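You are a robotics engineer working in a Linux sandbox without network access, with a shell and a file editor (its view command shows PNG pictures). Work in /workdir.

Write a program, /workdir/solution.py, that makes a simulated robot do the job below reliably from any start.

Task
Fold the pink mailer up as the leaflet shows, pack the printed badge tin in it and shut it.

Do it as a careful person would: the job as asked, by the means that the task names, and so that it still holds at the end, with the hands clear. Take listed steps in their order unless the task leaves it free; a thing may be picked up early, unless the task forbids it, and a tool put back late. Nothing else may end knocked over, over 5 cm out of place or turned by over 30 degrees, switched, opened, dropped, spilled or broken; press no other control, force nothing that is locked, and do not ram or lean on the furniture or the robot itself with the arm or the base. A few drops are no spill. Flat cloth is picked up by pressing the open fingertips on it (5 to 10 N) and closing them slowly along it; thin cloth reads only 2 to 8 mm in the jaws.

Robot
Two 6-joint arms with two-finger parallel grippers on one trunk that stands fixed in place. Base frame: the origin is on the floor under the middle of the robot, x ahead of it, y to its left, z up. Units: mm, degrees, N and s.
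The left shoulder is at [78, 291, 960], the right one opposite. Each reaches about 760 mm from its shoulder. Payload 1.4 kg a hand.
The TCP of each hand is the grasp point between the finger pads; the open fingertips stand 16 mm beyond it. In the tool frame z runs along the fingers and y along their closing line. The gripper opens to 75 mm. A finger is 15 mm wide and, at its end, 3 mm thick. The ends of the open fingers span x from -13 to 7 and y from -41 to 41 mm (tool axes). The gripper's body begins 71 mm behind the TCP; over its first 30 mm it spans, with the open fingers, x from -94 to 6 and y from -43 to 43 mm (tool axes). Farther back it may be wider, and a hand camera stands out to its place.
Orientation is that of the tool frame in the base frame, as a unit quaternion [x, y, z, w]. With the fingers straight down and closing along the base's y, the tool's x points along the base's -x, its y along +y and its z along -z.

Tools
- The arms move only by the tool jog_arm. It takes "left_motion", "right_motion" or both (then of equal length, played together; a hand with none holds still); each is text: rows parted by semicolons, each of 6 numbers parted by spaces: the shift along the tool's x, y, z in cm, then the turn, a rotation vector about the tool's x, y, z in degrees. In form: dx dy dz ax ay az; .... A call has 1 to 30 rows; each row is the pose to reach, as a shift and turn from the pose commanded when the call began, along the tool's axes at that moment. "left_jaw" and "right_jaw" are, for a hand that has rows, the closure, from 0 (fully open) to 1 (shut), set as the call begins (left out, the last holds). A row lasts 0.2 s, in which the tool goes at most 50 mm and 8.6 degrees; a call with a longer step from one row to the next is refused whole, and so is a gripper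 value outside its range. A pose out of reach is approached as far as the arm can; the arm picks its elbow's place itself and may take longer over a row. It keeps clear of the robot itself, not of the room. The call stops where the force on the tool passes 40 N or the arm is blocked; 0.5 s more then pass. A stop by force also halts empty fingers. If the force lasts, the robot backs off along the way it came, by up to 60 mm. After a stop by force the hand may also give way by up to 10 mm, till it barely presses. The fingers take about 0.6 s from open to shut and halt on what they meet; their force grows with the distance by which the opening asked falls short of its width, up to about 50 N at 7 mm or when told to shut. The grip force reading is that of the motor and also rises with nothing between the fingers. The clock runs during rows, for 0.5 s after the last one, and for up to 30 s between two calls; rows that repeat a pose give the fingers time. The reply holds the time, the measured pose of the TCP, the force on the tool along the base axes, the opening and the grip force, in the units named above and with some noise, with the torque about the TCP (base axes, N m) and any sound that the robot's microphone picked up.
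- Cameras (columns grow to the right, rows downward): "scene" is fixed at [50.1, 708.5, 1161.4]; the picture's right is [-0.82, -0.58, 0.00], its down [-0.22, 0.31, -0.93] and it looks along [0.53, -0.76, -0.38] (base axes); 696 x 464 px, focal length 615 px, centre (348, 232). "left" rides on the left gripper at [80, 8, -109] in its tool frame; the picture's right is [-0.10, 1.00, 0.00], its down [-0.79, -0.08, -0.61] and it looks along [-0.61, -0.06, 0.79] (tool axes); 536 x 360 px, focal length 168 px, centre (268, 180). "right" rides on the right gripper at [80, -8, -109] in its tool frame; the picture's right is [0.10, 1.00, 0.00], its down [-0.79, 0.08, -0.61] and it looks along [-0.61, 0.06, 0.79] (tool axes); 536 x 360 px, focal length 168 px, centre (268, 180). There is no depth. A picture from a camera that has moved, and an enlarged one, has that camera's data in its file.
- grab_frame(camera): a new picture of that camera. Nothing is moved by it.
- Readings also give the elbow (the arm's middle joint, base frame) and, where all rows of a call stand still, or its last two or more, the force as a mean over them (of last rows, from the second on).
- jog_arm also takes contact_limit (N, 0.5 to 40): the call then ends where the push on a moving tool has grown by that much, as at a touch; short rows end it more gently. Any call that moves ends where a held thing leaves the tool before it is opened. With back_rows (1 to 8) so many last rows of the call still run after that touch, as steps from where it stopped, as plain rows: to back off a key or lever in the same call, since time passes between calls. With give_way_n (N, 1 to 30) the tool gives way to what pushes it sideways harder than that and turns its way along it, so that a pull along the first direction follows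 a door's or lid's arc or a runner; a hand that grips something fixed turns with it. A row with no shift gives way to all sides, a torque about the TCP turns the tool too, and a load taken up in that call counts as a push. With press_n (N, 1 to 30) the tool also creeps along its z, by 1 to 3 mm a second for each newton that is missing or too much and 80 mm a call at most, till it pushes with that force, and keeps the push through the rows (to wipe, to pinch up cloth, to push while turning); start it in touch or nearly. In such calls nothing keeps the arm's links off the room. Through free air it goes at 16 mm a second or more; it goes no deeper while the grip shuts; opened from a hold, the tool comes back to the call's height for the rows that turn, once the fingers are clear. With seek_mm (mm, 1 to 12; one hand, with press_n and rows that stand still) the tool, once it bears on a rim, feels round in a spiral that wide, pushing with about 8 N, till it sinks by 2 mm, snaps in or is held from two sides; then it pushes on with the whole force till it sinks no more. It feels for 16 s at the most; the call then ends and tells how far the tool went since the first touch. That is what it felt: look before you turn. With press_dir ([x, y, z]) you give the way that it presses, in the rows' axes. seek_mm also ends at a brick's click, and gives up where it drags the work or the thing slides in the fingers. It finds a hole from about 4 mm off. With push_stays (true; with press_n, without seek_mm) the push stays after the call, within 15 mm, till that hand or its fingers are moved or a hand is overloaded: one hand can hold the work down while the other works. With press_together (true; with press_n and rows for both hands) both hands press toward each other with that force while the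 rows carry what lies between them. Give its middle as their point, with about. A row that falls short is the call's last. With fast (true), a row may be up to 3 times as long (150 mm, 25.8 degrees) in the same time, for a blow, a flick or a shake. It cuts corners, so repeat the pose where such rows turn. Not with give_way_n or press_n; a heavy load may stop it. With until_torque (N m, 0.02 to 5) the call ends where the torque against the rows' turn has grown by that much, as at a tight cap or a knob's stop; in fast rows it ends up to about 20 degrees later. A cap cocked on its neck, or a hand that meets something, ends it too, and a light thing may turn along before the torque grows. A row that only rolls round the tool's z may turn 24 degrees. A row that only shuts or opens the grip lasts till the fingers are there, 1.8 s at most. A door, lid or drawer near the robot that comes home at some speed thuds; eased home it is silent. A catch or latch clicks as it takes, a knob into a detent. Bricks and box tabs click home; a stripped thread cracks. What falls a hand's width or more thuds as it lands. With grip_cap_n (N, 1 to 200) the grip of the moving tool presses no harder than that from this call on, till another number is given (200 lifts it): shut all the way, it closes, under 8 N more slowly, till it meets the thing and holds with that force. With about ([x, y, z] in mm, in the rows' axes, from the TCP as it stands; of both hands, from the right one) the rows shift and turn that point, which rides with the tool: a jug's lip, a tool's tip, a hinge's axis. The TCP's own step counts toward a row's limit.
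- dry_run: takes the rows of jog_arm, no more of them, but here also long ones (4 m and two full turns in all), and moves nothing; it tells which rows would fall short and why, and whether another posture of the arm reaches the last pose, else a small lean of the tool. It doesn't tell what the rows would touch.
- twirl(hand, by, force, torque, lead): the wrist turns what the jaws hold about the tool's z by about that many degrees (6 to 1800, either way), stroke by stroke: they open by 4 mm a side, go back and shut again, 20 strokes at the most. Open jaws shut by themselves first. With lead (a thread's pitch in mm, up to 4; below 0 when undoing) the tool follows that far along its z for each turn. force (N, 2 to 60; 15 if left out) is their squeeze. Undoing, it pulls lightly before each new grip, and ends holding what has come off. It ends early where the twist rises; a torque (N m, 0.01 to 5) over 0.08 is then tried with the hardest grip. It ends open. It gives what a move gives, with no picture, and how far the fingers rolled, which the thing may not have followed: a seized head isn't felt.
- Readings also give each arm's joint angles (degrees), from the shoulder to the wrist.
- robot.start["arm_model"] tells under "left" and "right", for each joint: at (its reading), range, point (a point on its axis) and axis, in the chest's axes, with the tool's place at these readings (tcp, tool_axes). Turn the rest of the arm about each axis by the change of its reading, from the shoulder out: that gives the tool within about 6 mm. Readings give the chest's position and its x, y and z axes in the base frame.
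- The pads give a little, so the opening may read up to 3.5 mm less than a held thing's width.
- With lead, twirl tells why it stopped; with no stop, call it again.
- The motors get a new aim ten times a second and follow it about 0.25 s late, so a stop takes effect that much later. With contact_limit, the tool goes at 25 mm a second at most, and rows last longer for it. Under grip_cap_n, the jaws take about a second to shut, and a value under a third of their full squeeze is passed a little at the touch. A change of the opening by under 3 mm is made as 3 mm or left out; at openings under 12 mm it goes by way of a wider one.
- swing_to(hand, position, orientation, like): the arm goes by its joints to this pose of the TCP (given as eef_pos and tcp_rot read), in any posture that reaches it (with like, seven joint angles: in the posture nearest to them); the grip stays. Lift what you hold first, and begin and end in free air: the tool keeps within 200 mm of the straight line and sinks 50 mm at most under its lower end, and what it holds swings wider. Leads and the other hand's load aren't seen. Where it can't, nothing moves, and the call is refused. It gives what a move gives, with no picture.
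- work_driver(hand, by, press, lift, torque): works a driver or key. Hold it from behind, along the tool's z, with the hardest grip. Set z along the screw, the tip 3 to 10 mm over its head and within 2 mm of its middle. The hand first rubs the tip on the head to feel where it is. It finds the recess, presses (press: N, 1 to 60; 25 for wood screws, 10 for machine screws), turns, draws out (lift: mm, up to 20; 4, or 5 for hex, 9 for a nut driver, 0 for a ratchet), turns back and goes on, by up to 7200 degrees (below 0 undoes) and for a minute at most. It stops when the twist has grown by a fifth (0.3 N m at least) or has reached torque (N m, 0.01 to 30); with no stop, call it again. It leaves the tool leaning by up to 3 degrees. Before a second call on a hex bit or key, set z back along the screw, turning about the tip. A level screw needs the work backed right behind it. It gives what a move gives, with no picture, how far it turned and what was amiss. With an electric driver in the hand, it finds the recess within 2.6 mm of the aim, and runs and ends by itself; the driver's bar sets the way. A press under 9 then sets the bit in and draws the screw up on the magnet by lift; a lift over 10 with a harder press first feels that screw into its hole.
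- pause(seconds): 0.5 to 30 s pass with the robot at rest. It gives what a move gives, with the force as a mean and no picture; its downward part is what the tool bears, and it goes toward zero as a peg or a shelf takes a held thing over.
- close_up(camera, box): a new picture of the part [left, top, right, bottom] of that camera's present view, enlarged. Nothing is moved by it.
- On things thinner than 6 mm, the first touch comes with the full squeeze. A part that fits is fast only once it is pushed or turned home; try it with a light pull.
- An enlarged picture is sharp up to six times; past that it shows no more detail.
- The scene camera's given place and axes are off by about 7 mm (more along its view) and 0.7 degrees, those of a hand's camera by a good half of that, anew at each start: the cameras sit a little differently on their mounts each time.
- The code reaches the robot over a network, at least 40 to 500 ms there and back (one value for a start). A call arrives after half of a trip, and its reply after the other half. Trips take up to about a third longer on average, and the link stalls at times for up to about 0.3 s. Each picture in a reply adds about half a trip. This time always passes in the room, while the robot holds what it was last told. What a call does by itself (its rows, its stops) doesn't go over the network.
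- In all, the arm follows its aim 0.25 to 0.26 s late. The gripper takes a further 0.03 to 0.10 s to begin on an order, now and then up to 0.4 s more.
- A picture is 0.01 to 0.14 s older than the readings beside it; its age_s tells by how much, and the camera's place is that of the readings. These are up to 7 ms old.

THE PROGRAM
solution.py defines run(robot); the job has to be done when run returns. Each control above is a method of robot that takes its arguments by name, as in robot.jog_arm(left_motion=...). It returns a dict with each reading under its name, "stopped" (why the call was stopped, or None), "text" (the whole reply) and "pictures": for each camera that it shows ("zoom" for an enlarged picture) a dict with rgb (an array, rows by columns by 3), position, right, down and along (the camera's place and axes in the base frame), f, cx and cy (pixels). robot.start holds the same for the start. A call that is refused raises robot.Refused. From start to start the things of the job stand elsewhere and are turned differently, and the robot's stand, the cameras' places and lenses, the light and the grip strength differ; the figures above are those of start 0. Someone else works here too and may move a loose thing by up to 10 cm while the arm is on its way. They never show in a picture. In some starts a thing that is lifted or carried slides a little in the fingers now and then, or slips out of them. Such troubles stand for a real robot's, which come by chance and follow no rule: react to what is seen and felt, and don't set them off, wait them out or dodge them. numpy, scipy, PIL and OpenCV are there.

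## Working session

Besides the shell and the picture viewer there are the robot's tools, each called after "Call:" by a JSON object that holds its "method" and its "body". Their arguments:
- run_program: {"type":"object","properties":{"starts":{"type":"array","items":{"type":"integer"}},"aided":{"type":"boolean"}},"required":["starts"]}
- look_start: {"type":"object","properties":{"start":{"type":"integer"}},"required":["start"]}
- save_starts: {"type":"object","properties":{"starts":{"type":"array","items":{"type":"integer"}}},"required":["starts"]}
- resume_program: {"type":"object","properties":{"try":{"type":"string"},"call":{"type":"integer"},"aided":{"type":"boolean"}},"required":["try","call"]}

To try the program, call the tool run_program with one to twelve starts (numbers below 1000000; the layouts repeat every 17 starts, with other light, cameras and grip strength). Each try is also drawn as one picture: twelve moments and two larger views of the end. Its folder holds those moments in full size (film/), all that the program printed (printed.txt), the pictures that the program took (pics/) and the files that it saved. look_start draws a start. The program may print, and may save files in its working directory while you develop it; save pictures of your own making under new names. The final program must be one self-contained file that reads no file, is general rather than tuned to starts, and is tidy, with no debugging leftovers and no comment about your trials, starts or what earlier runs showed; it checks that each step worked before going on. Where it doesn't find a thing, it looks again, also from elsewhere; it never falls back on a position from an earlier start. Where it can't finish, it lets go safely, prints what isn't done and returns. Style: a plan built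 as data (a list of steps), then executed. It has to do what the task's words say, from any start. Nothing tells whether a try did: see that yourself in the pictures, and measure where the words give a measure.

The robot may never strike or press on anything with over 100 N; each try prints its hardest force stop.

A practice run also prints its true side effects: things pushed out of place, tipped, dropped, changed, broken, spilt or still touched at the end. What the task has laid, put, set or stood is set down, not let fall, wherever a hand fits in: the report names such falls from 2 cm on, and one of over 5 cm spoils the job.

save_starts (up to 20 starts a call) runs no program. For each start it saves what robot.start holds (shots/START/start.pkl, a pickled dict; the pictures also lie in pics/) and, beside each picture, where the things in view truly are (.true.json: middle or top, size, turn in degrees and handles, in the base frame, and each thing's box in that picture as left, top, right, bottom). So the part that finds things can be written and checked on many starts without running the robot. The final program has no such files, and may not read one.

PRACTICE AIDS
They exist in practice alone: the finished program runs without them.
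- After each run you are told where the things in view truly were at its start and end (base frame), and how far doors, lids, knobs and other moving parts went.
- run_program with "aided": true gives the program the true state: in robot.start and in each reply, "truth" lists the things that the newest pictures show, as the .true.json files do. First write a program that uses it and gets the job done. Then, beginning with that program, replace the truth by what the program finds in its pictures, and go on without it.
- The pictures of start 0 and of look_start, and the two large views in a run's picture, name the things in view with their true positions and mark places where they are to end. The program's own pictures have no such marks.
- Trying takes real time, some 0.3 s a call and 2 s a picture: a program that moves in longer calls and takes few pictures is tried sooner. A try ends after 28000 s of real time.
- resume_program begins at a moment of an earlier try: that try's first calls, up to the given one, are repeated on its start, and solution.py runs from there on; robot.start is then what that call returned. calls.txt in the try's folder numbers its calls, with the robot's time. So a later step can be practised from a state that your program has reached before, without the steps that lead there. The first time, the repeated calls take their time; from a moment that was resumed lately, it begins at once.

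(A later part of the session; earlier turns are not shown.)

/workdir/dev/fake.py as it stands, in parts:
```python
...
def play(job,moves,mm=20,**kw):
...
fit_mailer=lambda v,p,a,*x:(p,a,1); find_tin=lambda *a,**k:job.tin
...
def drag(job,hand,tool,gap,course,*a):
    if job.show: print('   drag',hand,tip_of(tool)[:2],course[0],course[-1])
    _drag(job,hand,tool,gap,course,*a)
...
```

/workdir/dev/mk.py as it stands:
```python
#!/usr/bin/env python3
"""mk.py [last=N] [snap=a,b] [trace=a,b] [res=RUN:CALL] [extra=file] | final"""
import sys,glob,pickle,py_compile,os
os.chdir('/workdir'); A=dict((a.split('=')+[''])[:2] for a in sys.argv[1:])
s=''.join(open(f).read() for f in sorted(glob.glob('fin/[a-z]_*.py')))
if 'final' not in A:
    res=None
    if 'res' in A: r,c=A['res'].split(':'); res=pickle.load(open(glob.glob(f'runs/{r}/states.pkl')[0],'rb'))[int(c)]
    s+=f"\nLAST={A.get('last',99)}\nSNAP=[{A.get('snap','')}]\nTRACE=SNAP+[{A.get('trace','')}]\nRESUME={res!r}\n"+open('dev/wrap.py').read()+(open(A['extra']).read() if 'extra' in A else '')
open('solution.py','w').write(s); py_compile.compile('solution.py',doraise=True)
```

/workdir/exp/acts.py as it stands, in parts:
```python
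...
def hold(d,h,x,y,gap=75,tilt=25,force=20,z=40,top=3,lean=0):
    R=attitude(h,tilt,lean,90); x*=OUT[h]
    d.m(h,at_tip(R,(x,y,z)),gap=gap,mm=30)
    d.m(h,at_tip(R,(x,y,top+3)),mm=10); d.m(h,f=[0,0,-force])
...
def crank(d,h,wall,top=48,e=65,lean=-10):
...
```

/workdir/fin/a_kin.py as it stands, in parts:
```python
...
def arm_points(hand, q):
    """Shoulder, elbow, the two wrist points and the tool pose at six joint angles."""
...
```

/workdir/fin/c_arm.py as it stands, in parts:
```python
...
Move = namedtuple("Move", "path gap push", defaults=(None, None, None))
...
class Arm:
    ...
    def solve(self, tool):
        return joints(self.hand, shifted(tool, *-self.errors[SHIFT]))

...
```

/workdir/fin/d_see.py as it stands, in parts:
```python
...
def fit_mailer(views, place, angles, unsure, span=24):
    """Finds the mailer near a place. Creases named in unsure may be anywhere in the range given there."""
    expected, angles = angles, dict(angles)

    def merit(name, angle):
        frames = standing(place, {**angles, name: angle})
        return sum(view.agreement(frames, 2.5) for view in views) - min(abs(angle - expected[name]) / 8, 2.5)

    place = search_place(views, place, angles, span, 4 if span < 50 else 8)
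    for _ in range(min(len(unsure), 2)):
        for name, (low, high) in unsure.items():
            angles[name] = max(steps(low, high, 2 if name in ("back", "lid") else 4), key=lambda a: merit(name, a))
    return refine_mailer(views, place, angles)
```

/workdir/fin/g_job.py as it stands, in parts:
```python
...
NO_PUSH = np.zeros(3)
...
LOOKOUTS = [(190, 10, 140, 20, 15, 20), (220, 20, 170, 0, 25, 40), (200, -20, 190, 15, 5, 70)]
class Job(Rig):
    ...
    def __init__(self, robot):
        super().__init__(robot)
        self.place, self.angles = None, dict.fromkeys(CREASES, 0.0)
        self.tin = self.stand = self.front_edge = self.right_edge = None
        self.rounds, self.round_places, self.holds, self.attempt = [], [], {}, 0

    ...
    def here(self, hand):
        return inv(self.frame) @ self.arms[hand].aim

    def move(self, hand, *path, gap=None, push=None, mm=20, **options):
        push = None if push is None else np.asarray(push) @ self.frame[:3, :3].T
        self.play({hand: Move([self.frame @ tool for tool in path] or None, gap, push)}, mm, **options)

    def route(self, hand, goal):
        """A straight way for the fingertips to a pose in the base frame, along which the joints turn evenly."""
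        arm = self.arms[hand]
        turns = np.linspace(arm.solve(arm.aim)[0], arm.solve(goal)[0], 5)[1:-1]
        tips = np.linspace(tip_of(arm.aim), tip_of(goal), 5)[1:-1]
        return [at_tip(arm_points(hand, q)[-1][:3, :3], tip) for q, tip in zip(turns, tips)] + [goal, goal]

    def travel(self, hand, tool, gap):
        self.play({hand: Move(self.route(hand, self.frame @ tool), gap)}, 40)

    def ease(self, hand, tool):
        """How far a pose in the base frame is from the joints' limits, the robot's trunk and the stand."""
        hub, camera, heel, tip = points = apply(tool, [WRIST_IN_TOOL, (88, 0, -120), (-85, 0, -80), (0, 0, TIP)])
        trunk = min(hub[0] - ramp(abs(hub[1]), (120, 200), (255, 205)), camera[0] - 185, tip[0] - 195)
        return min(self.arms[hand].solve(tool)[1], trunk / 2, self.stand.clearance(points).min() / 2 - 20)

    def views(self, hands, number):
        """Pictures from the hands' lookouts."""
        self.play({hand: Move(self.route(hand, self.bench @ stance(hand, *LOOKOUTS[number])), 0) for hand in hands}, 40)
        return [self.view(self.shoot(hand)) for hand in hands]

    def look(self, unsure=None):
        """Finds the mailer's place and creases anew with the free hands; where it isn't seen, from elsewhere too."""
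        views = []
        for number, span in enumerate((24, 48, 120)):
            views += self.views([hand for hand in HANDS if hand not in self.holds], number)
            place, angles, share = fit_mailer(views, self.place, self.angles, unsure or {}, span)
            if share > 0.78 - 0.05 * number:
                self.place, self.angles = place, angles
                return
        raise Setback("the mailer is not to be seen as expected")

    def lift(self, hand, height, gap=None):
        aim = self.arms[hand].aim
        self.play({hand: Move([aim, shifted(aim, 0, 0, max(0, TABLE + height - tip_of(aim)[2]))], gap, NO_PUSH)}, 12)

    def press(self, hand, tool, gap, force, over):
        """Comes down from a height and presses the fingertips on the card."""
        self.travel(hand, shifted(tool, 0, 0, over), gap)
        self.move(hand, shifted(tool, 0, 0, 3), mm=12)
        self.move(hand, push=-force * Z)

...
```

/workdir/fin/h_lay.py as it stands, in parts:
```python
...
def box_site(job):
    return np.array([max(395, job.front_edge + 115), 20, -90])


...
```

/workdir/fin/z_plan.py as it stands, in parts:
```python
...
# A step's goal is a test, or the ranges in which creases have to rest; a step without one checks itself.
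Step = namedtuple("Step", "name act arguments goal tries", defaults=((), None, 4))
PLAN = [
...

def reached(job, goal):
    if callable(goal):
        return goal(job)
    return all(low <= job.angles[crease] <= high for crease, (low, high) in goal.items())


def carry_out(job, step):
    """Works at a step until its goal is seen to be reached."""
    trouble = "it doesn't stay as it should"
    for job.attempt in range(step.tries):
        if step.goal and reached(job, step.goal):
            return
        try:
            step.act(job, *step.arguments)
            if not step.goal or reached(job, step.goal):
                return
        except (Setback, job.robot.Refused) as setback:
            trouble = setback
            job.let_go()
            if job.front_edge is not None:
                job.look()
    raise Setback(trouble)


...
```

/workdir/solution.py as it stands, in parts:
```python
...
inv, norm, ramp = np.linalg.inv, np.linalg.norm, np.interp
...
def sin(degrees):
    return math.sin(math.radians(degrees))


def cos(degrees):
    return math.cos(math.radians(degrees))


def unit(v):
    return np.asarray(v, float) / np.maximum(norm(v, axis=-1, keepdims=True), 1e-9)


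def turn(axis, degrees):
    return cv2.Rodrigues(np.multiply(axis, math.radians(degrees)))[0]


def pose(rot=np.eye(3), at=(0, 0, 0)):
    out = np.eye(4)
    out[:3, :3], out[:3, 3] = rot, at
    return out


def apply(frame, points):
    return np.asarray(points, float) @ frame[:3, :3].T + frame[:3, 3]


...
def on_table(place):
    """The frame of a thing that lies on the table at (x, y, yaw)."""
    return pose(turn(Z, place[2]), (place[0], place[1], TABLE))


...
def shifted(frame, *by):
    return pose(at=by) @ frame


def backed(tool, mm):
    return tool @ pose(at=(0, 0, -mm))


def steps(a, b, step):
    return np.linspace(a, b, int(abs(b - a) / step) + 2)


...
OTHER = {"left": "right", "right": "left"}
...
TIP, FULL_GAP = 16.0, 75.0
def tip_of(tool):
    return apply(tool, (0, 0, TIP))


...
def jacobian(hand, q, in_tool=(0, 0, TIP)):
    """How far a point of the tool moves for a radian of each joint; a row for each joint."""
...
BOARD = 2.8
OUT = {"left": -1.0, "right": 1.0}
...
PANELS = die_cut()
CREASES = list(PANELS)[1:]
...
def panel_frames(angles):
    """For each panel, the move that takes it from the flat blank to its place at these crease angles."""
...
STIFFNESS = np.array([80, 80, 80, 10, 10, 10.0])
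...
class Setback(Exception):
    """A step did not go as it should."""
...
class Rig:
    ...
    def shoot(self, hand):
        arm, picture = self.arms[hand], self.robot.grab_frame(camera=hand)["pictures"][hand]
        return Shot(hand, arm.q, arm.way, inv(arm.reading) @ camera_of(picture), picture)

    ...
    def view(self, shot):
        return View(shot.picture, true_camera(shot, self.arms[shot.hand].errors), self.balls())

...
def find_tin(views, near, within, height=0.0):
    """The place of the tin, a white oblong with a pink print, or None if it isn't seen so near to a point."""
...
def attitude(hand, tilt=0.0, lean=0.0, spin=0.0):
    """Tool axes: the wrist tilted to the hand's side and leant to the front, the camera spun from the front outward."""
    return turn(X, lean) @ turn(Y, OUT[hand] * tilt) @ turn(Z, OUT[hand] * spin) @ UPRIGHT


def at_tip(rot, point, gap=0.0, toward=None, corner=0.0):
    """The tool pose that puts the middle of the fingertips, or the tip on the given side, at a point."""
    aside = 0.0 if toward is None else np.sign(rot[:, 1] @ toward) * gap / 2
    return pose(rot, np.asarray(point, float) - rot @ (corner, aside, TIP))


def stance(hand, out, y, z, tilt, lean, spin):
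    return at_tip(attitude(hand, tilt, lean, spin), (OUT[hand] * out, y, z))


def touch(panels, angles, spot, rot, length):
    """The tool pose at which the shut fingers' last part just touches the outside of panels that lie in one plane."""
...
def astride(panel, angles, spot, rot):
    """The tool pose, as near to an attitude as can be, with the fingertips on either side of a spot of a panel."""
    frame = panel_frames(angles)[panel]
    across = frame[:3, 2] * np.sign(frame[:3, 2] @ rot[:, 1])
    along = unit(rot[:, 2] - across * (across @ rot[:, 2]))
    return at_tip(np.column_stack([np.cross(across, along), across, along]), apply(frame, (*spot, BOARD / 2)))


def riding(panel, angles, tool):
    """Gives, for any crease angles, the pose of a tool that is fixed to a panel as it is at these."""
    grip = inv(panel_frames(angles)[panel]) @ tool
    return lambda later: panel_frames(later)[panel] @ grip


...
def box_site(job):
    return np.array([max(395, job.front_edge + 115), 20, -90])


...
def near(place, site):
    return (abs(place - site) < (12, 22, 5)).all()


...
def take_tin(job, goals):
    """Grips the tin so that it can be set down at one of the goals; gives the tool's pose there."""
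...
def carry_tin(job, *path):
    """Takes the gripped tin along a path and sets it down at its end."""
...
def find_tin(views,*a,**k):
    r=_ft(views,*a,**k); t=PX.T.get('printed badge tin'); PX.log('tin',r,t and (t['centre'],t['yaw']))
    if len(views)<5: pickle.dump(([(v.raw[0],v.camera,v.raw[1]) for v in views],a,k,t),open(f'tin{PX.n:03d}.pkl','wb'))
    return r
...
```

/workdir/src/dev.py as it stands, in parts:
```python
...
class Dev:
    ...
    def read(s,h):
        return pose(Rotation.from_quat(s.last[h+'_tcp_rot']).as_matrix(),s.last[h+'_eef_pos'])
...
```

```bash
cd /workdir && python3 - <<'EOF'
p='/workdir/fin/g_job.py'; s=open(p).read()
old=s[s.index("    def look(self, unsure=None):"):s.index("    def lift(self")]
new='''    def expect(self, crease, low, likely, high):
        """Notes where a crease may be at the next look."""
        self.unsure[crease] = (low, likely, high)

    def look(self):
        """Finds the mailer's place and creases anew with the free hands; where it isn't seen, from elsewhere too."""
        self.angles = {**self.angles, **{crease: likely for crease, (_, likely, _) in self.unsure.items()}}
        views = []
        for number, span in enumerate((24, 48, 120)):
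            views += self.views([hand for hand in HANDS if hand not in self.holds], number)
            place, angles, share = fit_mailer(views, self.place, self.angles, self.unsure, span)
            if share > 0.78 - 0.05 * number:
                self.place, self.angles, self.unsure = place, angles, {}
                return
        raise Setback("the mailer is not to be seen as expected")

    def sweep(self, hand, tool_at, start, end, push_at=lambda angle: NO_PUSH, step=5, dwell=0):
        """Follows tool poses and pushes that are given for each angle, and stays so many rows at the end."""
        angles = [*steps(start, end, step)] + [end] * dwell
        self.move(hand, *map(tool_at, angles), push=[*map(push_at, angles)], mm=1.6 * step)

'''
s=s.replace(old,new).replace("self.place, self.angles = None, dict.fromkeys(CREASES, 0.0)","self.place, self.angles, self.unsure = None, dict.fromkeys(CREASES, 0.0), {}")
open(p,'w').write(s)
p='/workdir/fin/d_see.py'; s=open(p).read()
s=s.replace("for name, (low, high) in unsure.items():","for name, (low, _, high) in unsure.items():")
open(p,'w').write(s)
EOF
cat > fin/i_hold.py <<'EOF'
# ---------------------------------------------------------------- holding the mailer

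class Press(namedtuple("Press", "hand out y gap tilt lean force")):
    """A hold with the fingertips pressed on the card."""

    def tool(self, job):
        return stance(self.hand, self.out, self.y, BOARD, self.tilt, self.lean, 90)

    def take(self, job):
        job.press(self.hand, self.tool(job), self.gap, self.force, 80)

    def leave(self, job):
        job.lift(self.hand, 90)


class Clamp(namedtuple("Clamp", "hand force")):
    """A hold with the fingers shut on the front wall."""

    def tool(self, job):
        return astride("front", job.angles, (OUT[self.hand] * 40, -89), attitude(self.hand, 44, 0, 90))

    def take(self, job):
        job.travel(self.hand, shifted(self.tool(job), 0, 0, 55), 28)
        pinch(job, self.hand, self.tool(job))
        job.move(self.hand, push=-self.force * Z)

    def leave(self, job):
        job.move(self.hand, push=NO_PUSH)
        job.move(self.hand, gap=28)
        job.lift(self.hand, 90)


def pinch(job, hand, *path):
    """Goes along a path and shuts the fingers on the card there."""
    job.move(hand, *path, mm=12)
    job.move(hand, gap=0)
    job.move(hand, job.here(hand))


def keep_hold(job, hold):
    """Sees to it that the mailer is held in this way, or not at all."""
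    for hand, kept in list(job.holds.items()):
        if kept == hold and norm((tip_of(job.here(hand)) - tip_of(hold.tool(job)))[:2]) < 9:
            return
        kept.leave(job)
        del job.holds[hand]
        job.look()
    if hold:
        job.holds[hold.hand] = hold
        hold.take(job)


def slide_box(job):
    drag(job, "right", stance("right", 10, -5, BOARD, 20, 0, 90), 72, np.linspace(job.place, box_site(job), 8), 10)
    job.look()


def at_box_site(job):
    return near(job.place, box_site(job))


def carry_box(job, x, y, yaw):
    """Takes the clamped box to where the other hand reaches its lid best."""
    (hand, hold), = job.holds.items()
    course = np.linspace(job.place, (max(x, job.front_edge + 85), y, yaw), 5)
    path = [inv(job.frame) @ on_table(place) @ job.here(hand) for place in course]
    job.move(hand, push=NO_PUSH)
    job.move(hand, *(shifted(tool, 0, 0, 4) for tool in path), path[-1], mm=15)
    job.place = course[-1]
    job.move(hand, push=-hold.force * Z)
    job.look()


EOF
cat > fin/j_walls.py <<'EOF'
# ---------------------------------------------------------------- the back and front walls and their ears

def sprung(angle):
    """Where a crease comes to rest after it was folded to an angle."""
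    return 0.6 * angle - 7


def peel_ear(job, hand, ear, y):
    """Lifts a flat ear off the table by the friction of one finger pad on its edge."""
    s, force = OUT[hand], 7 + job.attempt
    job.expect(ear, 0, 30, 50)

    def pad(out, z):
        return at_tip(attitude(hand, 10), (s * out, y, z), 40, s * X)

    job.travel(hand, pad(150, 40), 40)
    job.move(hand, pad(150, 6), mm=12)
    job.move(hand, pad(150, 0.8), pad(143, 0.5), pad(142, 0), push=[NO_PUSH, NO_PUSH, (-s * force, 0, -2)], mm=2)
    job.sweep(hand, lambda a: pad(90 + 52 * cos(a), 0.8 + 52 * sin(a)), 0, 65,
              lambda a: (-s * force * cos(a), 0, -force * sin(a)))
    job.move(hand, push=NO_PUSH)
    job.move(hand, pad(158, 57), mm=8)
    job.look()


def lever_wall(job, hand, wall, top, lean):
    """Raises a flat wall a little, by pinching one of its ears and using that as a crank."""
    s, ear, y = OUT[hand], f"{hand} {wall} ear", math.copysign(79, PANELS[wall].crease[1])
    if job.angles[ear] < 12:
        peel_ear(job, hand, ear, y)
    if job.angles[ear] < 12:
        return
    grip = riding(wall, {}, astride(ear, {ear: 57}, (s * 120, y), turn(Y, s * 33) @ attitude(hand, 0, lean)))
    job.expect(wall, 0, sprung(top), top)
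    job.expect(ear, 10, 30, 50)
    job.travel(hand, shifted(backed(grip({}), 45), s * 8, 0, 0), FULL_GAP)
    job.move(hand, shifted(grip({}), s * 8, 0, 2), mm=12)
    job.move(hand, shifted(grip({}), s * 4, 0, 1), grip({}), gap=30)
    job.move(hand, gap=0)
    job.sweep(hand, lambda a: grip({wall: a}), 0, top, step=4, dwell=2)
    job.sweep(hand, lambda a: grip({wall: a}), top, top / 2, step=6)
    job.move(hand, gap=60)
    job.move(hand, shifted(backed(job.here(hand), 50), s * 10, 0, 0), mm=12)
    job.look()


def push_back_wall(job, hand, top, spot_at, tilt_at):
    """Folds the back wall over with the flank of the shut fingers, which come in from the side under the lid."""
    s, rest = OUT[hand], job.angles["back"]

    def tool_at(angle):
        rot = turn(Z, -s * ramp(angle, (35, 75), (10, 0))) @ attitude(hand, tilt_at(angle))
        return touch(["lid", hand + " wing", "back", "tuck"], {"back": angle}, spot_at(angle) * (s, 1), rot, 110)

    def push_at(angle):
        crease = 3.6 * min(max(angle - rest + 20, 0) * np.clip((angle - rest + 2) / 6, 0, 1), 25 + 0.42 * angle)
        way = turn(X, angle) @ (Z - ramp(angle, (92, 102, 140, 160), (0, 0.75, 0.6, 0.1)) * Y)
        return way * (crease + ramp(angle, (130, 140), (0, 150))) / (spot_at(angle)[1] - 56)

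    after = min(sprung(top), 86)
    job.expect("back", rest - 10, after, after + 14)
    first, out = tool_at(rest - 3), 140 - spot_at(rest - 3)[0]
    job.travel(hand, shifted(first, s * (out + 25), 0, 40), 0)
    job.move(hand, shifted(first, s * out, 0, 10), first, mm=12)
    job.sweep(hand, tool_at, rest - 3, top, push_at, step=3, dwell=6)
    job.sweep(hand, tool_at, top, after - 6, step=8)
    job.move(hand, shifted(job.here(hand), s * (155 - spot_at(after - 6)[0]), 0, 10), mm=19)
    job.look()


def raise_back_wall(job, hand):
    push_back_wall(job, hand, 100, lambda a: np.array([ramp(a, (30, 80), (80, 50)), ramp(a, (30, 80), (163, 170))]),
                   lambda a: 66)


def crease_back_wall(job, hand):
    push_back_wall(job, hand, 166, lambda a: np.array([ramp(a, (55, 100), (55, 25)),
                                                       ramp(a, (50, 85, 98, 130, 150), (180, 168, 162, 113, 104))]),
                   lambda a: ramp(a, (100, 140), (70, 30)))


def push_through(job, hand, tool_at, way_at, start, end):
    """Follows an arc in stages, pushing the harder the more the hand lags; gives the angle that it reached."""
    arm, reached_angle, force = job.arms[hand], start, 2
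    angles = steps(start - 10, end + 15, 1)
    tips = np.array([tip_of(job.frame @ tool_at(angle)) for angle in angles])
    for _ in range(int((end - start) / 9.4) + 3):
        goal = min(reached_angle + 15, end)
        job.sweep(hand, tool_at, min(reached_angle + 3, goal), goal, lambda a: force * way_at(a), step=3.5)
        reached_angle, k = angles[norm(tips - tip_of(arm.tool), axis=1).argmin()], abs(angles - goal).argmin()
        onward = unit(tips[k + 1] - tips[k - 1])
        stiffness = 1000 / ((jacobian(hand, arm.q) @ onward) ** 2 / STIFFNESS).sum()
        force = np.clip(force + stiffness * (tips[k] - tip_of(arm.tool)) @ onward, 0, 15)
        if reached_angle >= end - 2:
            break
    return reached_angle


def push_front_wall(job, hand, top):
    """Folds the front wall over with the flank of the shut fingers, which take it at its raised edge."""
    s, rest = OUT[hand], job.angles["front"]

    def tool_at(angle):
        edge, face = apply(panel_frames({"front": angle})["front"], [(s * 25, -109.3, 0), (s * 25, -99.5, 0)])
        edge, face = edge - (0, 2.5, ramp(edge[2], (8, 25), (4, 11))), face + (0, -2, 3.5)
        return at_tip(attitude(hand, 38, ramp(angle, (30, 90), (10, 0)), 90),
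                      edge + (face - edge) * ramp(angle, (85, 105), (0, 1)))

    def way_at(angle):
        return turn(X, -angle) @ (Z + ramp(angle, (20, 70, 130, 160), (1, 0.15, 0.15, 0)) * Y)

    job.expect("front", 0, min(sprung(top), 87), sprung(top) + 14)
    job.travel(hand, shifted(tool_at(rest), 0, -8, 50), 0)
    job.move(hand, shifted(tool_at(rest), 0, -8, 0), tool_at(rest), mm=8)
    top = push_through(job, hand, tool_at, way_at, rest, top)
    job.sweep(hand, tool_at, top, sprung(top) - 5, step=8)
    job.move(hand, shifted(job.here(hand), 0, -5, 45), mm=19)
    job.look()


def flatten_ear(job, hand):
    """Bends a front ear back into line with its wall, which it would else keep from folding over."""
    ear, wall = hand + " front ear", max(job.angles["front"], 62)
    bent, upright = job.angles[ear], {"front": 90}
    grip = riding(ear, upright, astride(ear, upright, (OUT[hand] * 118, -86), attitude(hand, 10, 0, 90)))

    def tool_at(stage):
        return grip({"front": ramp(stage, (0, 6, 12, 20), (wall, 90, 90, 65)),
                     ear: ramp(stage, (0, 12, 16), (bent, -28, 0))})

    job.expect(ear, -15, 0, bent + 10)
    job.expect("front", 30, job.angles["front"], wall + 10)
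    first = at_tip(tool_at(0)[:3, :3], tip_of(grip(job.angles)))
    job.travel(hand, backed(first, 50), 45)
    job.move(hand, first, mm=12)
    job.move(hand, tool_at(0), gap=12, mm=3)
    job.move(hand, gap=0)
    job.move(hand, *map(tool_at, range(13)), mm=19)
    job.move(hand, *map(tool_at, range(12, 21)), mm=19)
    job.move(hand, gap=45)
    job.move(hand, backed(job.here(hand), 50), mm=12)
    job.look()


def fold_ear(job, hand, wall):
    """Pushes an ear right round, so that it springs back to stand square to its wall."""
    s, ear, before = OUT[hand], f"{hand} {wall} ear", job.angles

    def angles_at(angle):
        return {**before, ear: angle, wall: before[wall] - ramp(angle, (100, 168), (0, 5))}

    def tool_at(angle):
        lean = ramp(angle, (-10, 40), (32, 20)) if wall == "back" else 0
        return touch([ear], angles_at(angle), (s * 128, math.copysign(79, PANELS[wall].crease[1])),
                     attitude(hand, ramp(angle, (0, 60), (42, 35)), lean, 90), 40)

    job.expect(ear, before[ear] - 10, 92, 110)
    job.expect(wall, 55, before[wall] - 7, 92)
    start = before[ear] - 9
    job.travel(hand, shifted(backed(tool_at(start), 55), s * 20, 0, 0), 0)
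    job.move(hand, tool_at(start), mm=12)
    job.sweep(hand, tool_at, start, 168, lambda a: panel_frames(angles_at(a))[ear][:3, 2] * (0.5 + a / 168), 7, dwell=2)
    job.sweep(hand, tool_at, 168, 80, step=10)
    job.move(hand, shifted(backed(job.here(hand), 50), s * 20, 0, 0), mm=12)
    job.look()


def square_walls(job, hand):
    """Pushes the front and back walls upright again."""
    s, front, back = OUT[hand], job.angles["front"], job.angles["back"]

    def on_front(angle):
        return touch(["front"], {"front": angle}, (s * 55, -98), attitude(hand, 35, 0, 90), 30)

    def on_back(angle):
        return touch(["lid", hand + " wing"], {"back": angle}, (s * 75, 160), attitude(hand, 66), 70)

    if front < 85:
        job.expect("front", front - 6, 87, 96)
        job.travel(hand, shifted(on_front(front - 12), 0, 0, 50), 0)
        job.move(hand, on_front(front - 12), mm=12)
        job.sweep(hand, on_front, front - 12, 91, lambda a: 1.5 * Y, step=4)
        job.move(hand, on_front(75), shifted(on_front(75), s * 30, 0, 50), push=NO_PUSH, mm=19)
    if back < 85:
        job.expect("back", back - 6, 86, 96)
        job.travel(hand, stance(hand, 170, 0, 110, 45, 0, 45), 0)
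        job.move(hand, shifted(on_back(back - 8), s * 80, 0, 10), on_back(back - 8), mm=19)
        job.sweep(hand, on_back, back - 8, 90, lambda a: -0.7 * Y, step=4)
        job.move(hand, on_back(78), shifted(on_back(78), s * 90, 0, 10), push=NO_PUSH, mm=19)
    job.look()


# ---------------------------------------------------------------- the side walls

def rock(job, hand):
    """Tips the box over a flat side flap by its front wall, so that the flap stays a little raised."""
    s = OUT[hand]
    grip, crease = astride("front", job.angles, (s * 35, -84), attitude(hand, -5, 0, 90)), s * 93.2 * X

    def tool_at(angle):
        return pose(turn(Y, s * angle), crease) @ shifted(grip, *-crease)

    job.expect(hand + " outer", 0, 27, 45)
    job.travel(hand, backed(grip, 60), 40)
    pinch(job, hand, grip)
    job.sweep(hand, tool_at, 0, 55, lambda a: -2 * Z, dwell=2)
    job.sweep(hand, tool_at, 55, 0, step=6)
    job.move(hand, gap=40)
    job.lift(hand, 90)
    job.look()


def roll_side(job, hand):
    """Rolls a side flap up and over the ears, pinches it flat and pushes its tabs into the floor's slots."""
    s, before = OUT[hand], job.angles
    outer, top, inner = (f"{hand} {part}" for part in ("outer", "top", "inner"))

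    def flap(roll):
        return panel_frames({outer: min(roll, 90), top: np.clip(roll - 90, 0, 90), inner: max(roll - 180, 0)})[inner]

    def tool_at(roll):
        edge, face = apply(flap(roll), [(s * 204.8, 0, 0), (s * 193, 0, 0)])
        edge, face = edge + (s * 3, 0, -16), face + (s * ramp(roll, (150, 200), (2, 0)), 0, 3)
        return at_tip(attitude(hand, ramp(roll, (40, 110), (20, 0)), ramp(roll, (30, 70), (15, 28))),
                      edge + (face - edge) * ramp(roll, (70, 95), (0, 1)), 62, -s * X)

    def push_at(roll):
        return flap(roll)[:3, :3] @ (Z - s * X * ramp(roll, (20, 70), (0.8, 0.1))) * ramp(roll, (25, 88, 100), (1, 1.5, 3))

    for crease, likely in ((outer, 90), (top, 80), (inner, 99)):
        job.expect(crease, 0, likely, likely + 12)
    start = before[outer] + (before[top] + before[inner]) / 2
    job.travel(hand, shifted(tool_at(start), s * 12, 0, 50), 62)
    job.move(hand, shifted(tool_at(start), s * 12, 0, 0), tool_at(start), mm=10)
    job.sweep(hand, tool_at, start, 245, push_at, step=4.5)
    job.move(hand, *(stance(hand, out, 0, 18, 0, 28, 0) for out in (98, 95, 92, 90)), gap=30, push=NO_PUSH, mm=19)
    job.move(OTHER[hand], push=-6 * Z)
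    job.move(hand, gap=0)
    job.move(hand, gap=0, grip_cap_n=6)
    job.move(hand, shifted(job.here(hand), 0, 0, -4), push=-9 * Z, mm=19)
    job.move(hand, push=NO_PUSH)
    job.move(hand, gap=45, grip_cap_n=200)
    job.move(hand, backed(job.here(hand), 75), mm=19)
    job.look()


def pack_tin(job):
    middle = apply(job.frame, -5 * Y)[:2]
    yaws = sorted((job.place[2], job.place[2] + 180), key=lambda yaw: -cos(yaw - job.tin[2]))
    goal = shifted(take_tin(job, [(*middle, yaw) for yaw in yaws]), 0, 0, BOARD)
    job.tin = np.r_[middle, job.place[2]]
    carry_tin(job, shifted(job.here("right"), 0, 0, 75), shifted(goal, 190, 0, 72), shifted(goal, 0, 0, 70), goal)
    job.travel("right", stance("right", 40, -15, 130, 5, 5, 90), FULL_GAP)
    find_tin([job.view(job.shoot("right"))], middle, 50, BOARD)
    job.look()


EOF
cat > fin/k_lid.py <<'EOF'
# ---------------------------------------------------------------- the lid

def bend_wing(job, hand):
    """Pinches a wing of the lid and turns it forward."""
    wing, before = hand + " wing", job.angles
    flat = {**before, wing: 0}
    grip = riding(wing, flat, astride(wing, flat, (OUT[hand] * 111, 183), attitude(hand, 27, 0, 90)))
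    job.expect(wing, 0, 65, 85)
    job.expect("tuck", -25, before["tuck"] - 5, 10)
    job.travel(hand, backed(grip(before), 60), 40)
    pinch(job, hand, grip(before))
    job.sweep(hand, lambda a: grip({**before, wing: a}), before[wing], 122, step=6, dwell=2)
    job.sweep(hand, lambda a: grip({**before, wing: a}), 122, 64, step=7)
    job.move(hand, gap=30)
    job.move(hand, backed(job.here(hand), 60), mm=12)
    job.look()


def crease_wing(job, hand):
    """Sweeps a bent wing on to the lid with one finger and squeezes both between the fingers."""
    s, wing, before, rot = OUT[hand], hand + " wing", job.angles, attitude(hand, 55, 0, 90)
    rest, squeeze = before[wing], 14

    def frame_at(angle):
        return panel_frames({**before, wing: angle})[wing]

    def tool_at(angle):
        return at_tip(rot, apply(frame_at(angle), (s * ramp(angle, (90, 145), (113, 116)), 175, 0)), 50, -Y, -6)

    job.expect(wing, rest - 10, 92, 108)
    job.travel(hand, shifted(tool_at(rest - 10), s * 45, 0, 30), 50)
    job.move(hand, tool_at(rest - 10), mm=12)
    job.sweep(hand, tool_at, rest - 10, 140,
              lambda a: frame_at(a)[:3, 2] * ramp(a, (rest - 5, rest + 5, 120, 150), (0, 1.5, 4.3, 4.8)))
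    both = at_tip(rot, apply(panel_frames(before)["lid"], (s * 32, 170, squeeze / 2)))
    job.move(hand, *(shifted(both, s * out, -3, 0) for out in (14, 7, 0)), gap=26, push=-2 * s * X, mm=19)
    job.move(hand, both, both, both, gap=squeeze, push=NO_PUSH, mm=19)
    job.move(hand, shifted(both, s * 10, -12, 0), shifted(both, s * 20, -24, 0), gap=FULL_GAP, mm=19)
    job.move(hand, shifted(job.here(hand), s * 70, 0, 30), mm=12)
    job.look()


def bend_tuck(job, hand):
    """Pinches the tuck flap from above and leans it forward."""
    before = job.angles
    grip = riding("tuck", before, astride("tuck", before, (OUT[hand] * 10, 243), attitude(hand, 35, 0, 90)))

    def tool_at(angle):
        return grip({**before, "tuck": angle, "lid": before["lid"] - angle / 6})

    job.expect("tuck", -10, 22, 40)
    job.travel(hand, stance(hand, 140, 50, 225, 35, 0, 90), 50)
    job.move(hand, backed(tool_at(0), 50))
    pinch(job, hand, tool_at(0))
    job.sweep(hand, tool_at, 0, 56, lambda a: 2.5 * Y, dwell=3)
    job.sweep(hand, tool_at, 56, 25, step=8)
    job.move(hand, gap=50)
    job.move(hand, backed(job.here(hand), 50), stance(hand, 140, 20, 225, 35, 10, 90), mm=19)
    job.look()


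def crease_tuck(job, hand):
    """Curls the leaning tuck flap down, with its edge riding on the fingers' sloping back."""
    s, before = OUT[hand], job.angles
    rest = before["tuck"]

    def edge(angle, y=266.8):
        return apply(panel_frames({**before, "tuck": angle})["tuck"], (s * 25, y, 0))

    def tool_at(angle):
        rot = attitude(hand, ramp(angle, (70, 140), (50, 30)), ramp(angle, (90, 150), (0, 22)))
        return pose(rot, edge(angle) - rot @ (-24, 0, TIP - 20))

    def push_at(angle):
        way = unit((s * 25, 57, 54) - edge(angle))
        lever = abs(np.cross(edge(0, 219.1) - edge(angle), way)[0])
        return way * min(10, 3.1 * min(angle - rest + 20, 25 + 0.42 * angle) / lever)

    job.expect("tuck", rest - 10, 82, 100)
    job.expect("lid", -16, before["lid"], 24)
    job.travel(hand, shifted(tool_at(rest), s * 120, 0, 35), 0)
    job.move(hand, shifted(tool_at(rest), 0, 0, 35))
    job.move(hand, tool_at(rest), mm=8)
    job.sweep(hand, tool_at, rest, 145, push_at, step=4, dwell=3)
    job.sweep(hand, tool_at, 145, 70, step=8)
    job.move(hand, shifted(job.here(hand), s * 40, 0, 25), shifted(job.here(hand), s * 120, 0, 25), mm=19)
    job.look()


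def crease_lid(job, hand):
    """Folds the lid forward by pressing down on its ridge."""
    s, before = OUT[hand], job.angles

    def tool_at(angle):
        ridge = apply(panel_frames({**before, "lid": angle})["lid"], PANELS["tuck"].crease)
        return at_tip(attitude(hand, 35, ramp(angle, (0, 70), (-10, 8))), ridge + (0, -1.5, 3))

    def push_at(angle):
        return -Z * 1.2 / max(sin(angle), 0.24) - Y * ramp(angle, (0, 14), (1, 0))

    first = tool_at(before["lid"])
    job.expect("lid", -10, 38, 56)
    job.travel(hand, shifted(first, s * 130, 0, 25), 0)
    job.move(hand, shifted(first, 0, 0, 22))
    job.move(hand, first, mm=6)
    job.move(hand, push=push_at(before["lid"]))
    job.sweep(hand, tool_at, before["lid"], 72, push_at, step=3, dwell=3)
    job.sweep(hand, tool_at, 72, 35, step=6)
    job.move(hand, shifted(job.here(hand), 0, 0, 25), shifted(job.here(hand), s * 120, 0, 25), mm=19)
    job.look()


def shut_lid(job, hand):
    """One hand spans lid and tuck flap and steers the flap in behind the front wall; the other presses the lid home."""
    s, other, before = OUT[hand], OTHER[hand], job.angles
    rest = before["lid"]

    def lid(angle):
        return panel_frames({**before, "lid": angle})["lid"]

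    span = (apply(panel_frames({**before, "lid": 58, "tuck": 114})["tuck"], (0, 243, 0)) - apply(lid(58), (0, 165.4, 0)))
    slope = math.degrees(math.atan2(span[2], -span[1]))

    def spanning(angle, gap):
        return at_tip(attitude(hand, 33, slope + angle - 58, 90), apply(lid(angle), (s * 32, 165.4, 0)), gap, Y, 5)

    def push_at(angle):
        return lid(angle)[:3, 2] * (angle - rest + 20) / 28

    def pressing(angle):
        return at_tip(attitude(other, 40, 0, 90), apply(lid(angle), (-s * 44, 197, 0)), corner=5)

    job.expect("lid", 20, 90, 96)
    job.expect("tuck", 60, 90, 130)
    first = spanning(rest, FULL_GAP)
    job.travel(hand, shifted(first, s * 110, 0, 75), FULL_GAP)
    job.move(hand, shifted(first, 0, 0, 75))
    job.move(hand, first, mm=10)
    job.sweep(hand, lambda a: spanning(a, FULL_GAP), rest, 58, push_at, step=3)
    for gap in (66, 57, norm(span)):
        job.move(hand, spanning(58, gap), gap=gap, mm=19)
    job.sweep(hand, lambda a: spanning(a, norm(span)), 58, 73, push_at, step=3)
    job.travel(other, shifted(pressing(73), -s * 110, 0, 50), 0)
    job.move(other, shifted(pressing(73), 0, 0, 30), mm=19)
    job.move(other, pressing(78), push=-1.5 * Z, mm=6)
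    way_out = ((0, -3, 3), (0, -8, 10), (0, -8, 45), (s * 110, -8, 60))
    job.move(hand, *(shifted(job.here(hand), *by) for by in way_out), gap=70, push=NO_PUSH, mm=12)
    job.sweep(other, pressing, 78, 91, lambda a: -3 * Z, step=3)
    job.move(other, push=-12 * Z)
    job.lift(other, 130)
    job.look()


EOF
python3 - <<'EOF'
p='/workdir/fin/z_plan.py'; s=open(p).read()
old=s[s.index('Step = namedtuple'):s.index('def reached')]
new='''Step = namedtuple("Step", "name hold act arguments goal tries", defaults=((), None, 3))
ON_FLOOR, ON_FLAP = Press("right", 65, -20, 60, 42, 0, 24), Press("right", 170, 0, 72, 35, 0, 28)
BY_BACK_WALL = Press("right", 45, 17, 13, 38, 7, 26)
INSIDE = {hand: Press(hand, 42, -8, 30, 30, 7, 16) for hand in HANDS}
CLAMP = {hand: Clamp(hand, 12) for hand in HANDS}
PLAN = [
    Step("find the mailer, the tin and the leaflet", None, survey, tries=4),
    Step("set the tin aside", None, park_tin, (), tin_clear, 4),
    Step("lay the blank square before the robot", None, lay_out, (), laid_out, 9),
    Step("sight the blank where it lies now", None, recalibrate),
    Step("lift the back wall", ON_FLOOR, lever_wall, ("left", "back", 62, -14), {"back": (20, 100)}, 5),
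    Step("raise the back wall", ON_FLOOR, raise_back_wall, ("left",), {"back": (42, 100)}),
    Step("crease the back wall", ON_FLAP, crease_back_wall, ("left",), {"back": (80, 100)}),
    Step("slide the blank forward", None, slide_box, (), at_box_site),
    Step("lift the front wall", BY_BACK_WALL, lever_wall, ("left", "front", 42, 12), {"front": (13, 100)}, 5),
    Step("raise the front wall", BY_BACK_WALL, push_front_wall, ("left", 92), {"front": (38, 100)}),
    Step("straighten the left front ear", BY_BACK_WALL, flatten_ear, ("left",), {"left front ear": (-20, 10)}),
    Step("crease the front wall", BY_BACK_WALL, push_front_wall, ("left", 156), {"front": (80, 100)}),
    *(Step(f"fold the {hand} {wall} ear in", INSIDE[OTHER[hand]], fold_ear, (hand, wall), {f"{hand} {wall} ear": (85, 110)})
      for hand in HANDS for wall in ("front", "back")),
    Step("square the walls", INSIDE["left"], square_walls, ("right",), {"front": (81, 95), "back": (81, 95)}),
    *(Step(f"lift the {hand} side flap", None, rock, (hand,), {hand + " outer": (15, 100)}) for hand in HANDS),
    *(Step(f"roll the {hand} side over and lock it", INSIDE[OTHER[hand]], roll_side, (hand,),
           {hand + " outer": (82, 100), hand + " inner": (75, 125)}, 1) for hand in ("right", "left")),
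    Step("pack the tin", None, pack_tin, (), None, 1),
    *(step for hand, site in (("left", (388, 41, -84)), ("right", (380, -40, -96))) for step in (
        Step(f"bring the {hand} wing within reach", CLAMP[OTHER[hand]], carry_box, site),
        Step(f"bend the {hand} wing", CLAMP[OTHER[hand]], bend_wing, (hand,), {hand + " wing": (48, 100)}),
        Step(f"crease the {hand} wing", CLAMP[OTHER[hand]], crease_wing, (hand,), {hand + " wing": (84, 105)}))),
    Step("bend the tuck flap", CLAMP["left"], bend_tuck, ("right",), {"tuck": (14, 100)}),
    Step("crease the tuck flap", CLAMP["left"], crease_tuck, ("right",), {"tuck": (72, 100)}),
    Step("bring the box between the hands", CLAMP["left"], carry_box, (390, 0, -94)),
    Step("crease the lid", None, crease_lid, ("right",), {"lid": (28, 100)}),
    Step("tuck the flap in and shut the lid", None, shut_lid, ("right",), {"lid": (85, 100)}, 2),
]


'''
s=s.replace(old,new).replace("            step.act(job, *step.arguments)","            keep_hold(job, step.hold)\n            step.act(job, *step.arguments)")
open(p,'w').write(s)
EOF
grep -n "hold(d" exp/e*.py | grep -v e1[0-6] | tail -8 | cut -c1-200; grep -h "hold(d" runs/03[56]*/solution.py | grep -v "def " | cut -c1-200; python3 dev/fake.py 7 4 40 | sed -E 's/\. / /g; s/\.\]/]/g; s/ +/ /g' | cut -c1-170
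```

```text
exp/e8.py:4:    hold(d,'right',-25,-14,gap=70,tilt=42,force=26);d.tip(d.B,'right');back_lift(d,'left');mark(d,'lifted')
exp/e8.py:5:    if d.ang['back']>20: unhold(d,'right');hold(d,'right',185,0,tilt=35,force=20);back_over(d,'left');mark(d,'back')
exp/e9.py:4:    hold(d,'left',60,0,gap=70,force=20)
exp/e9.py:7:    unhold(d,h); d.m(h,gap=60,grip_cap_n=200); d.look('x',['left'])
    hold(d,h,x,-5,gap=72,tilt=20,force=force); G=d.here(h); B0=d.B
    d.m(h,f=-Z*force); unhold(d,h); d.look('slid')
    hold(d,h,x,-5,gap=72,tilt=20,force=force); G=d.here(h); B0=d.B
    d.m(h,f=-Z*force); unhold(d,h); d.look('slid')
    unhold(d,'right',20); hold(d,'right',55,-5,gap=40,tilt=35,force=14,lean=7,z=20)
    unhold(d,'right',80); d.m('right',shifted(d.here('right'),100,-20,0)); up(d,'left',80)
    hold(d,'left',42,-5,gap=30,tilt=30,force=14,lean=7,z=80)
== 7 [345 50 -90] [ 435 -211 -63]
 lever_wall+12 l 2 | left back ear:tip=-3@0-1 left back ear:fing=-1@0-1
 drag right [10 -5] [345 50 -90] [395 20 -90]
 press+2 r 25 | tuck:fing=-6@11-17 lid:fing=-1@12-19 tuck:rail=-2@12-16 right wing:fing=0@12-16
 views+2 r 21 | tuck:rail=1@6-8
 lever_wall+12 l 2 | left front ear:tip=-3@0-1 left front ear:fing=-1@0-1
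 push_front_wall+14 l 25 trunk=-6hub | 
 push_front_wall+15 l 6 trunk=-6hub | 
 flatten_ear+13 l 17 trunk=-31hub | 
 flatten_ear+14 l 6 trunk=-28hub | 
 flatten_ear+15 l 1 trunk=-8hub | 
 flatten_ear+17 l 13 trunk=-8hub | 
 flatten_ear+18 l 9 trunk=-4hub | 
 flatten_ear+20 l 6 trunk=-19hub | 
 views+2 l 17 trunk=-4hub | 
 push_through+7 l 5 arms=23fing/fing | 
 push_through+7 l 2 arms=22fing/fing | 
 push_front_wall+17 l 11 arms=22fing/fing | 
 fold_ear+17 l 29 arms=27fing/fing | 
 fold_ear+18 l 10 arms=27fing/fing | 
 fold_ear+17 l 25 arms=24fing/fing | 
 fold_ear+18 l 10 arms=24fing/fing | 
 fold_ear+17 r 29 arms=25fing/fing | 
 fold_ear+18 r 10 arms=25fing/fing | 
 pinch+4 l 1 | front:tip=-1@0-0 front:fing=-1@0-0
 pinch+4 r 1 | front:tip=-1@0-0 front:fing=-1@0-0
 roll_side+22 r 51 arms=26fing/fing | 
 roll_side+22 l 51 arms=26fing/fing | 
 tin [390 20 -90]
 pinch+4 r 1 | front:tip=-1@0-0 front:fing=-1@0-0
 pinch+4 l 1 | left wing:tip=-1@0-0 left wing:fing=-1@0-0
 pinch+4 l 1 | front:tip=-1@0-0 front:fing=-1@0-0
 pinch+4 r 1 | right wing:tip=-1@0-0 right wing:fing=-1@0-0
 pinch+4 r 1 | tuck:tip=0@0-0 tuck:fing=-1@0-0
 shut_lid+31 l 12 arms=26fing/fing | 
 shut_lid+32 l 4 arms=13fing/fing | 
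 shut_lid+34 r 18 arms=9fing/fing | 
```

```bash
cd /workdir && for r in 034 035 036 038 040 041; do grep -h BOX runs/${r}_start10/log.txt | sed -n '1p;$p' | cut -c1-60; done; cat fitbody2.py | head -30 | cut -c1-200
```

```text
[104] f90 BOX [397.3  42. ] -90.3 z 741.0 tilt 0 front=73 ba
[114] frest BOX [398.8  41.6] -90.7 z 741.0 tilt 0 front=63 
[105] f92 BOX [393.5  40.4] -89.0 z 741.0 tilt 0 front=95 ba
[142] frest BOX [392.   39.9] -87.7 z 741.0 tilt 0 front=87 
[152] lfronttop BOX [392.4  40. ] -87.9 z 741.0 tilt 0 front
[187] ears BOX [393.6  41. ] -87.1 z 741.0 tilt 0 front=70 b
[225] rock BOX [395.5  80.1] -79.0 z 818.0 tilt 55 front=86 
[282] side BOX [393.2  43. ] -84.6 z 741.0 tilt 0 front=87 b
[288] p BOX [393.4  42.8] -84.4 z 741.0 tilt 0 front=87 back
[302] seated BOX [393.6  42.9] -84.3 z 741.0 tilt 0 front=88
[314] held BOX [393.9  43.3] -84.4 z 741.0 tilt 0 front=88 b
[389] t2 BOX [388.   40.6] -84.4 z 741.0 tilt 0 front=90 bac
exec(open('src/kin.py').read()+open('src/box.py').read()+open('src/dev.py').read()+open('src/shape.py').read())
S,A,Bq=pickle.load(open('tmp/dry.pkl','rb')); y=np.array([s[2] for s in S])
n=len(FING)*2
def nm(i): return 'fing' if i<n else 'rail' if i<n+42 else 'mot' if i<n+46 else 'cam' if i<n+55 else ['wm','wm','wl','wr','fa','fa','fa','fa','fa','fa'][i-n-55]
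R=[(s[2],)+arms_gap(s[0],75,s[1],75) for s in S if s[2]!=1]
print([(int(r[1]),nm(r[2][0]),nm(r[2][1])) for r in sorted(R,key=lambda r:r[1]) if r[0]==2][::3])
print([(int(r[1]),nm(r[2][0]),nm(r[2][1])) for r in sorted(R,key=lambda r:r[1]) if r[0]==0][:25])
from scipy.optimize import least_squares
H=np.array([hand_spheres('left',s[0],75) for s in S if s[2]<2]); yy=y[y<2]
def cl(x):
    d1=np.hypot(np.clip(H[...,0]-x[0],0,None),np.clip(H[...,2]-x[1],0,None))-H[...,3]
    d2=np.hypot(H[...,0]-x[3],H[...,1])-H[...,3]-x[4]
    return np.minimum(d1.min(1)-x[2],d2.min(1))
r=least_squares(lambda x:np.logaddexp(0,cl(x)*np.where(yy==1,1,-1)/2),[130,890,30,60,60.]);print(r.x);c=cl(r.x)
print(np.sort(c[yy==1]),np.sort(c[yy==0])[:20])
```

```bash
cd /workdir && python3 - <<'EOF'
p='/workdir/fin/g_job.py'; s=open(p).read()
old=s[s.index("    def route(self"):s.index("    def ease(self")]
new='''    def route(self, hand, goal, turning=(0, 1)):
        """A straight way for the fingertips to a pose in the base frame; the hand turns over the given part of it."""
        arm, shares = self.arms[hand], np.arange(1, 8) / 8
        first, last = arm.solve(arm.aim)[0], arm.solve(goal)[0]
        return [at_tip(arm_points(hand, first + (last - first) * ramp(share, turning, (0, 1)))[-1][:3, :3],
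                       tip_of(arm.aim) * (1 - share) + tip_of(goal) * share) for share in shares] + [goal, goal]

    def travel(self, hand, tool, gap):
        self.play({hand: Move(self.route(hand, self.frame @ tool, (0, 0.375)), gap)}, 40)

'''
s=s.replace(old,new).replace('''        self.play({hand: Move(self.route(hand, self.bench @ stance(hand, *LOOKOUTS[number])), 0) for hand in hands}, 40)
''','''        goals = {hand: self.bench @ stance(hand, *LOOKOUTS[number]) for hand in hands}
        self.play({hand: Move(self.route(hand, goal, (0.625, 1)), 0) for hand, goal in goals.items()}, 40)
''')
open(p,'w').write(s)
p='/workdir/fin/h_lay.py'; s=open(p).read()
s=s.replace("max(395, job.front_edge + 115), 20, -90","max(400, job.front_edge + 115), 40, -90")
open(p,'w').write(s)
p='/workdir/fin/j_walls.py'; s=open(p).read()
s=s.replace("job.travel(hand, backed(first, 50), 45)","job.travel(hand, backed(first, 40), 45)")
open(p,'w').write(s)
EOF
python3 dev/fake.py 7,4 1 40 | sed -E 's/\. / /g; s/\.\]/]/g; s/ +/ /g' | cut -c1-170 | grep -v "fing/fing\|pinch+4\|lever_wall+12"; dev/mk.py && python3 dev/mock.py
```

```text
== 7 [345 50 -90] [ 435 -211 -63]
 tin [ 525 -245 90]
 drag right [120 0] [399 138 -98] [345 50 -90]
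 drag right [10 -5] [345 50 -90] [400 40 -90]
 press+2 r 25 | lid:fing=5@12-14 tuck:fing=5@12-13 right wing:fing=5@12-15
 flatten_ear+13 l 26 trunk=-10hub | 
 flatten_ear+14 l 4 trunk=-7hub | 
 flatten_ear+20 l 6 trunk=-2hub | 
 tin [395 40 -90]
== 4 [255 90 -74] [ 357 -169 -4]
 tin [ 525 -245 90]
 drag left [104 172] [366 228 35] [280 116 -42]
 drag right [120 0] [280 116 -42] [255 90 -74]
 lever_wall+14 l 19 jm=-13q2 trunk=-72cam | 
 lever_wall+15 l 7 jm=-13q2 trunk=-72cam | 
 lever_wall+17 l 6 trunk=-50cam | 
 views+3 l 17 trunk=-44cam | 
 push_back_wall+18 l 32 trunk=-21cam | 
 push_back_wall+19 l 20 trunk=-21cam | 
 push_back_wall+18 l 46 trunk=-30cam | 
 push_back_wall+19 l 19 trunk=-30cam | 
 push_back_wall+20 l 12 trunk=-6cam | 
 drag right [10 -5] [255 90 -74] [400 40 -90]
 press+2 r 28 | right wing:fing=-8@10-21 tuck:fing=-8@11-20 right wing:tip=-3@11-16 lid:fing=-8@13-23 tuck:rail=5@14-14
 flatten_ear+13 l 26 trunk=-10hub | 
 flatten_ear+14 l 4 trunk=-7hub | 
 flatten_ear+20 l 6 trunk=-2hub | 
 tin [395 40 -90]
mock ok t=1001 calls=468
```

```bash
cd /workdir && python3 - <<'EOF'
p='/workdir/fin/i_hold.py'; s=open(p).read()
s=s.replace('''    drag(job, "right", stance("right", 10, -5, BOARD, 20, 0, 90), 72,''','''    job.travel("right", stance("right", 180, -10, 90, 20, 0, 90), 70)
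    drag(job, "right", stance("right", 10, -10, BOARD, 20, 0, 90), 70,''')
open(p,'w').write(s)
EOF
dev/mk.py && python3 dev/mock.py
```

```text
mock ok t=1004 calls=469
```

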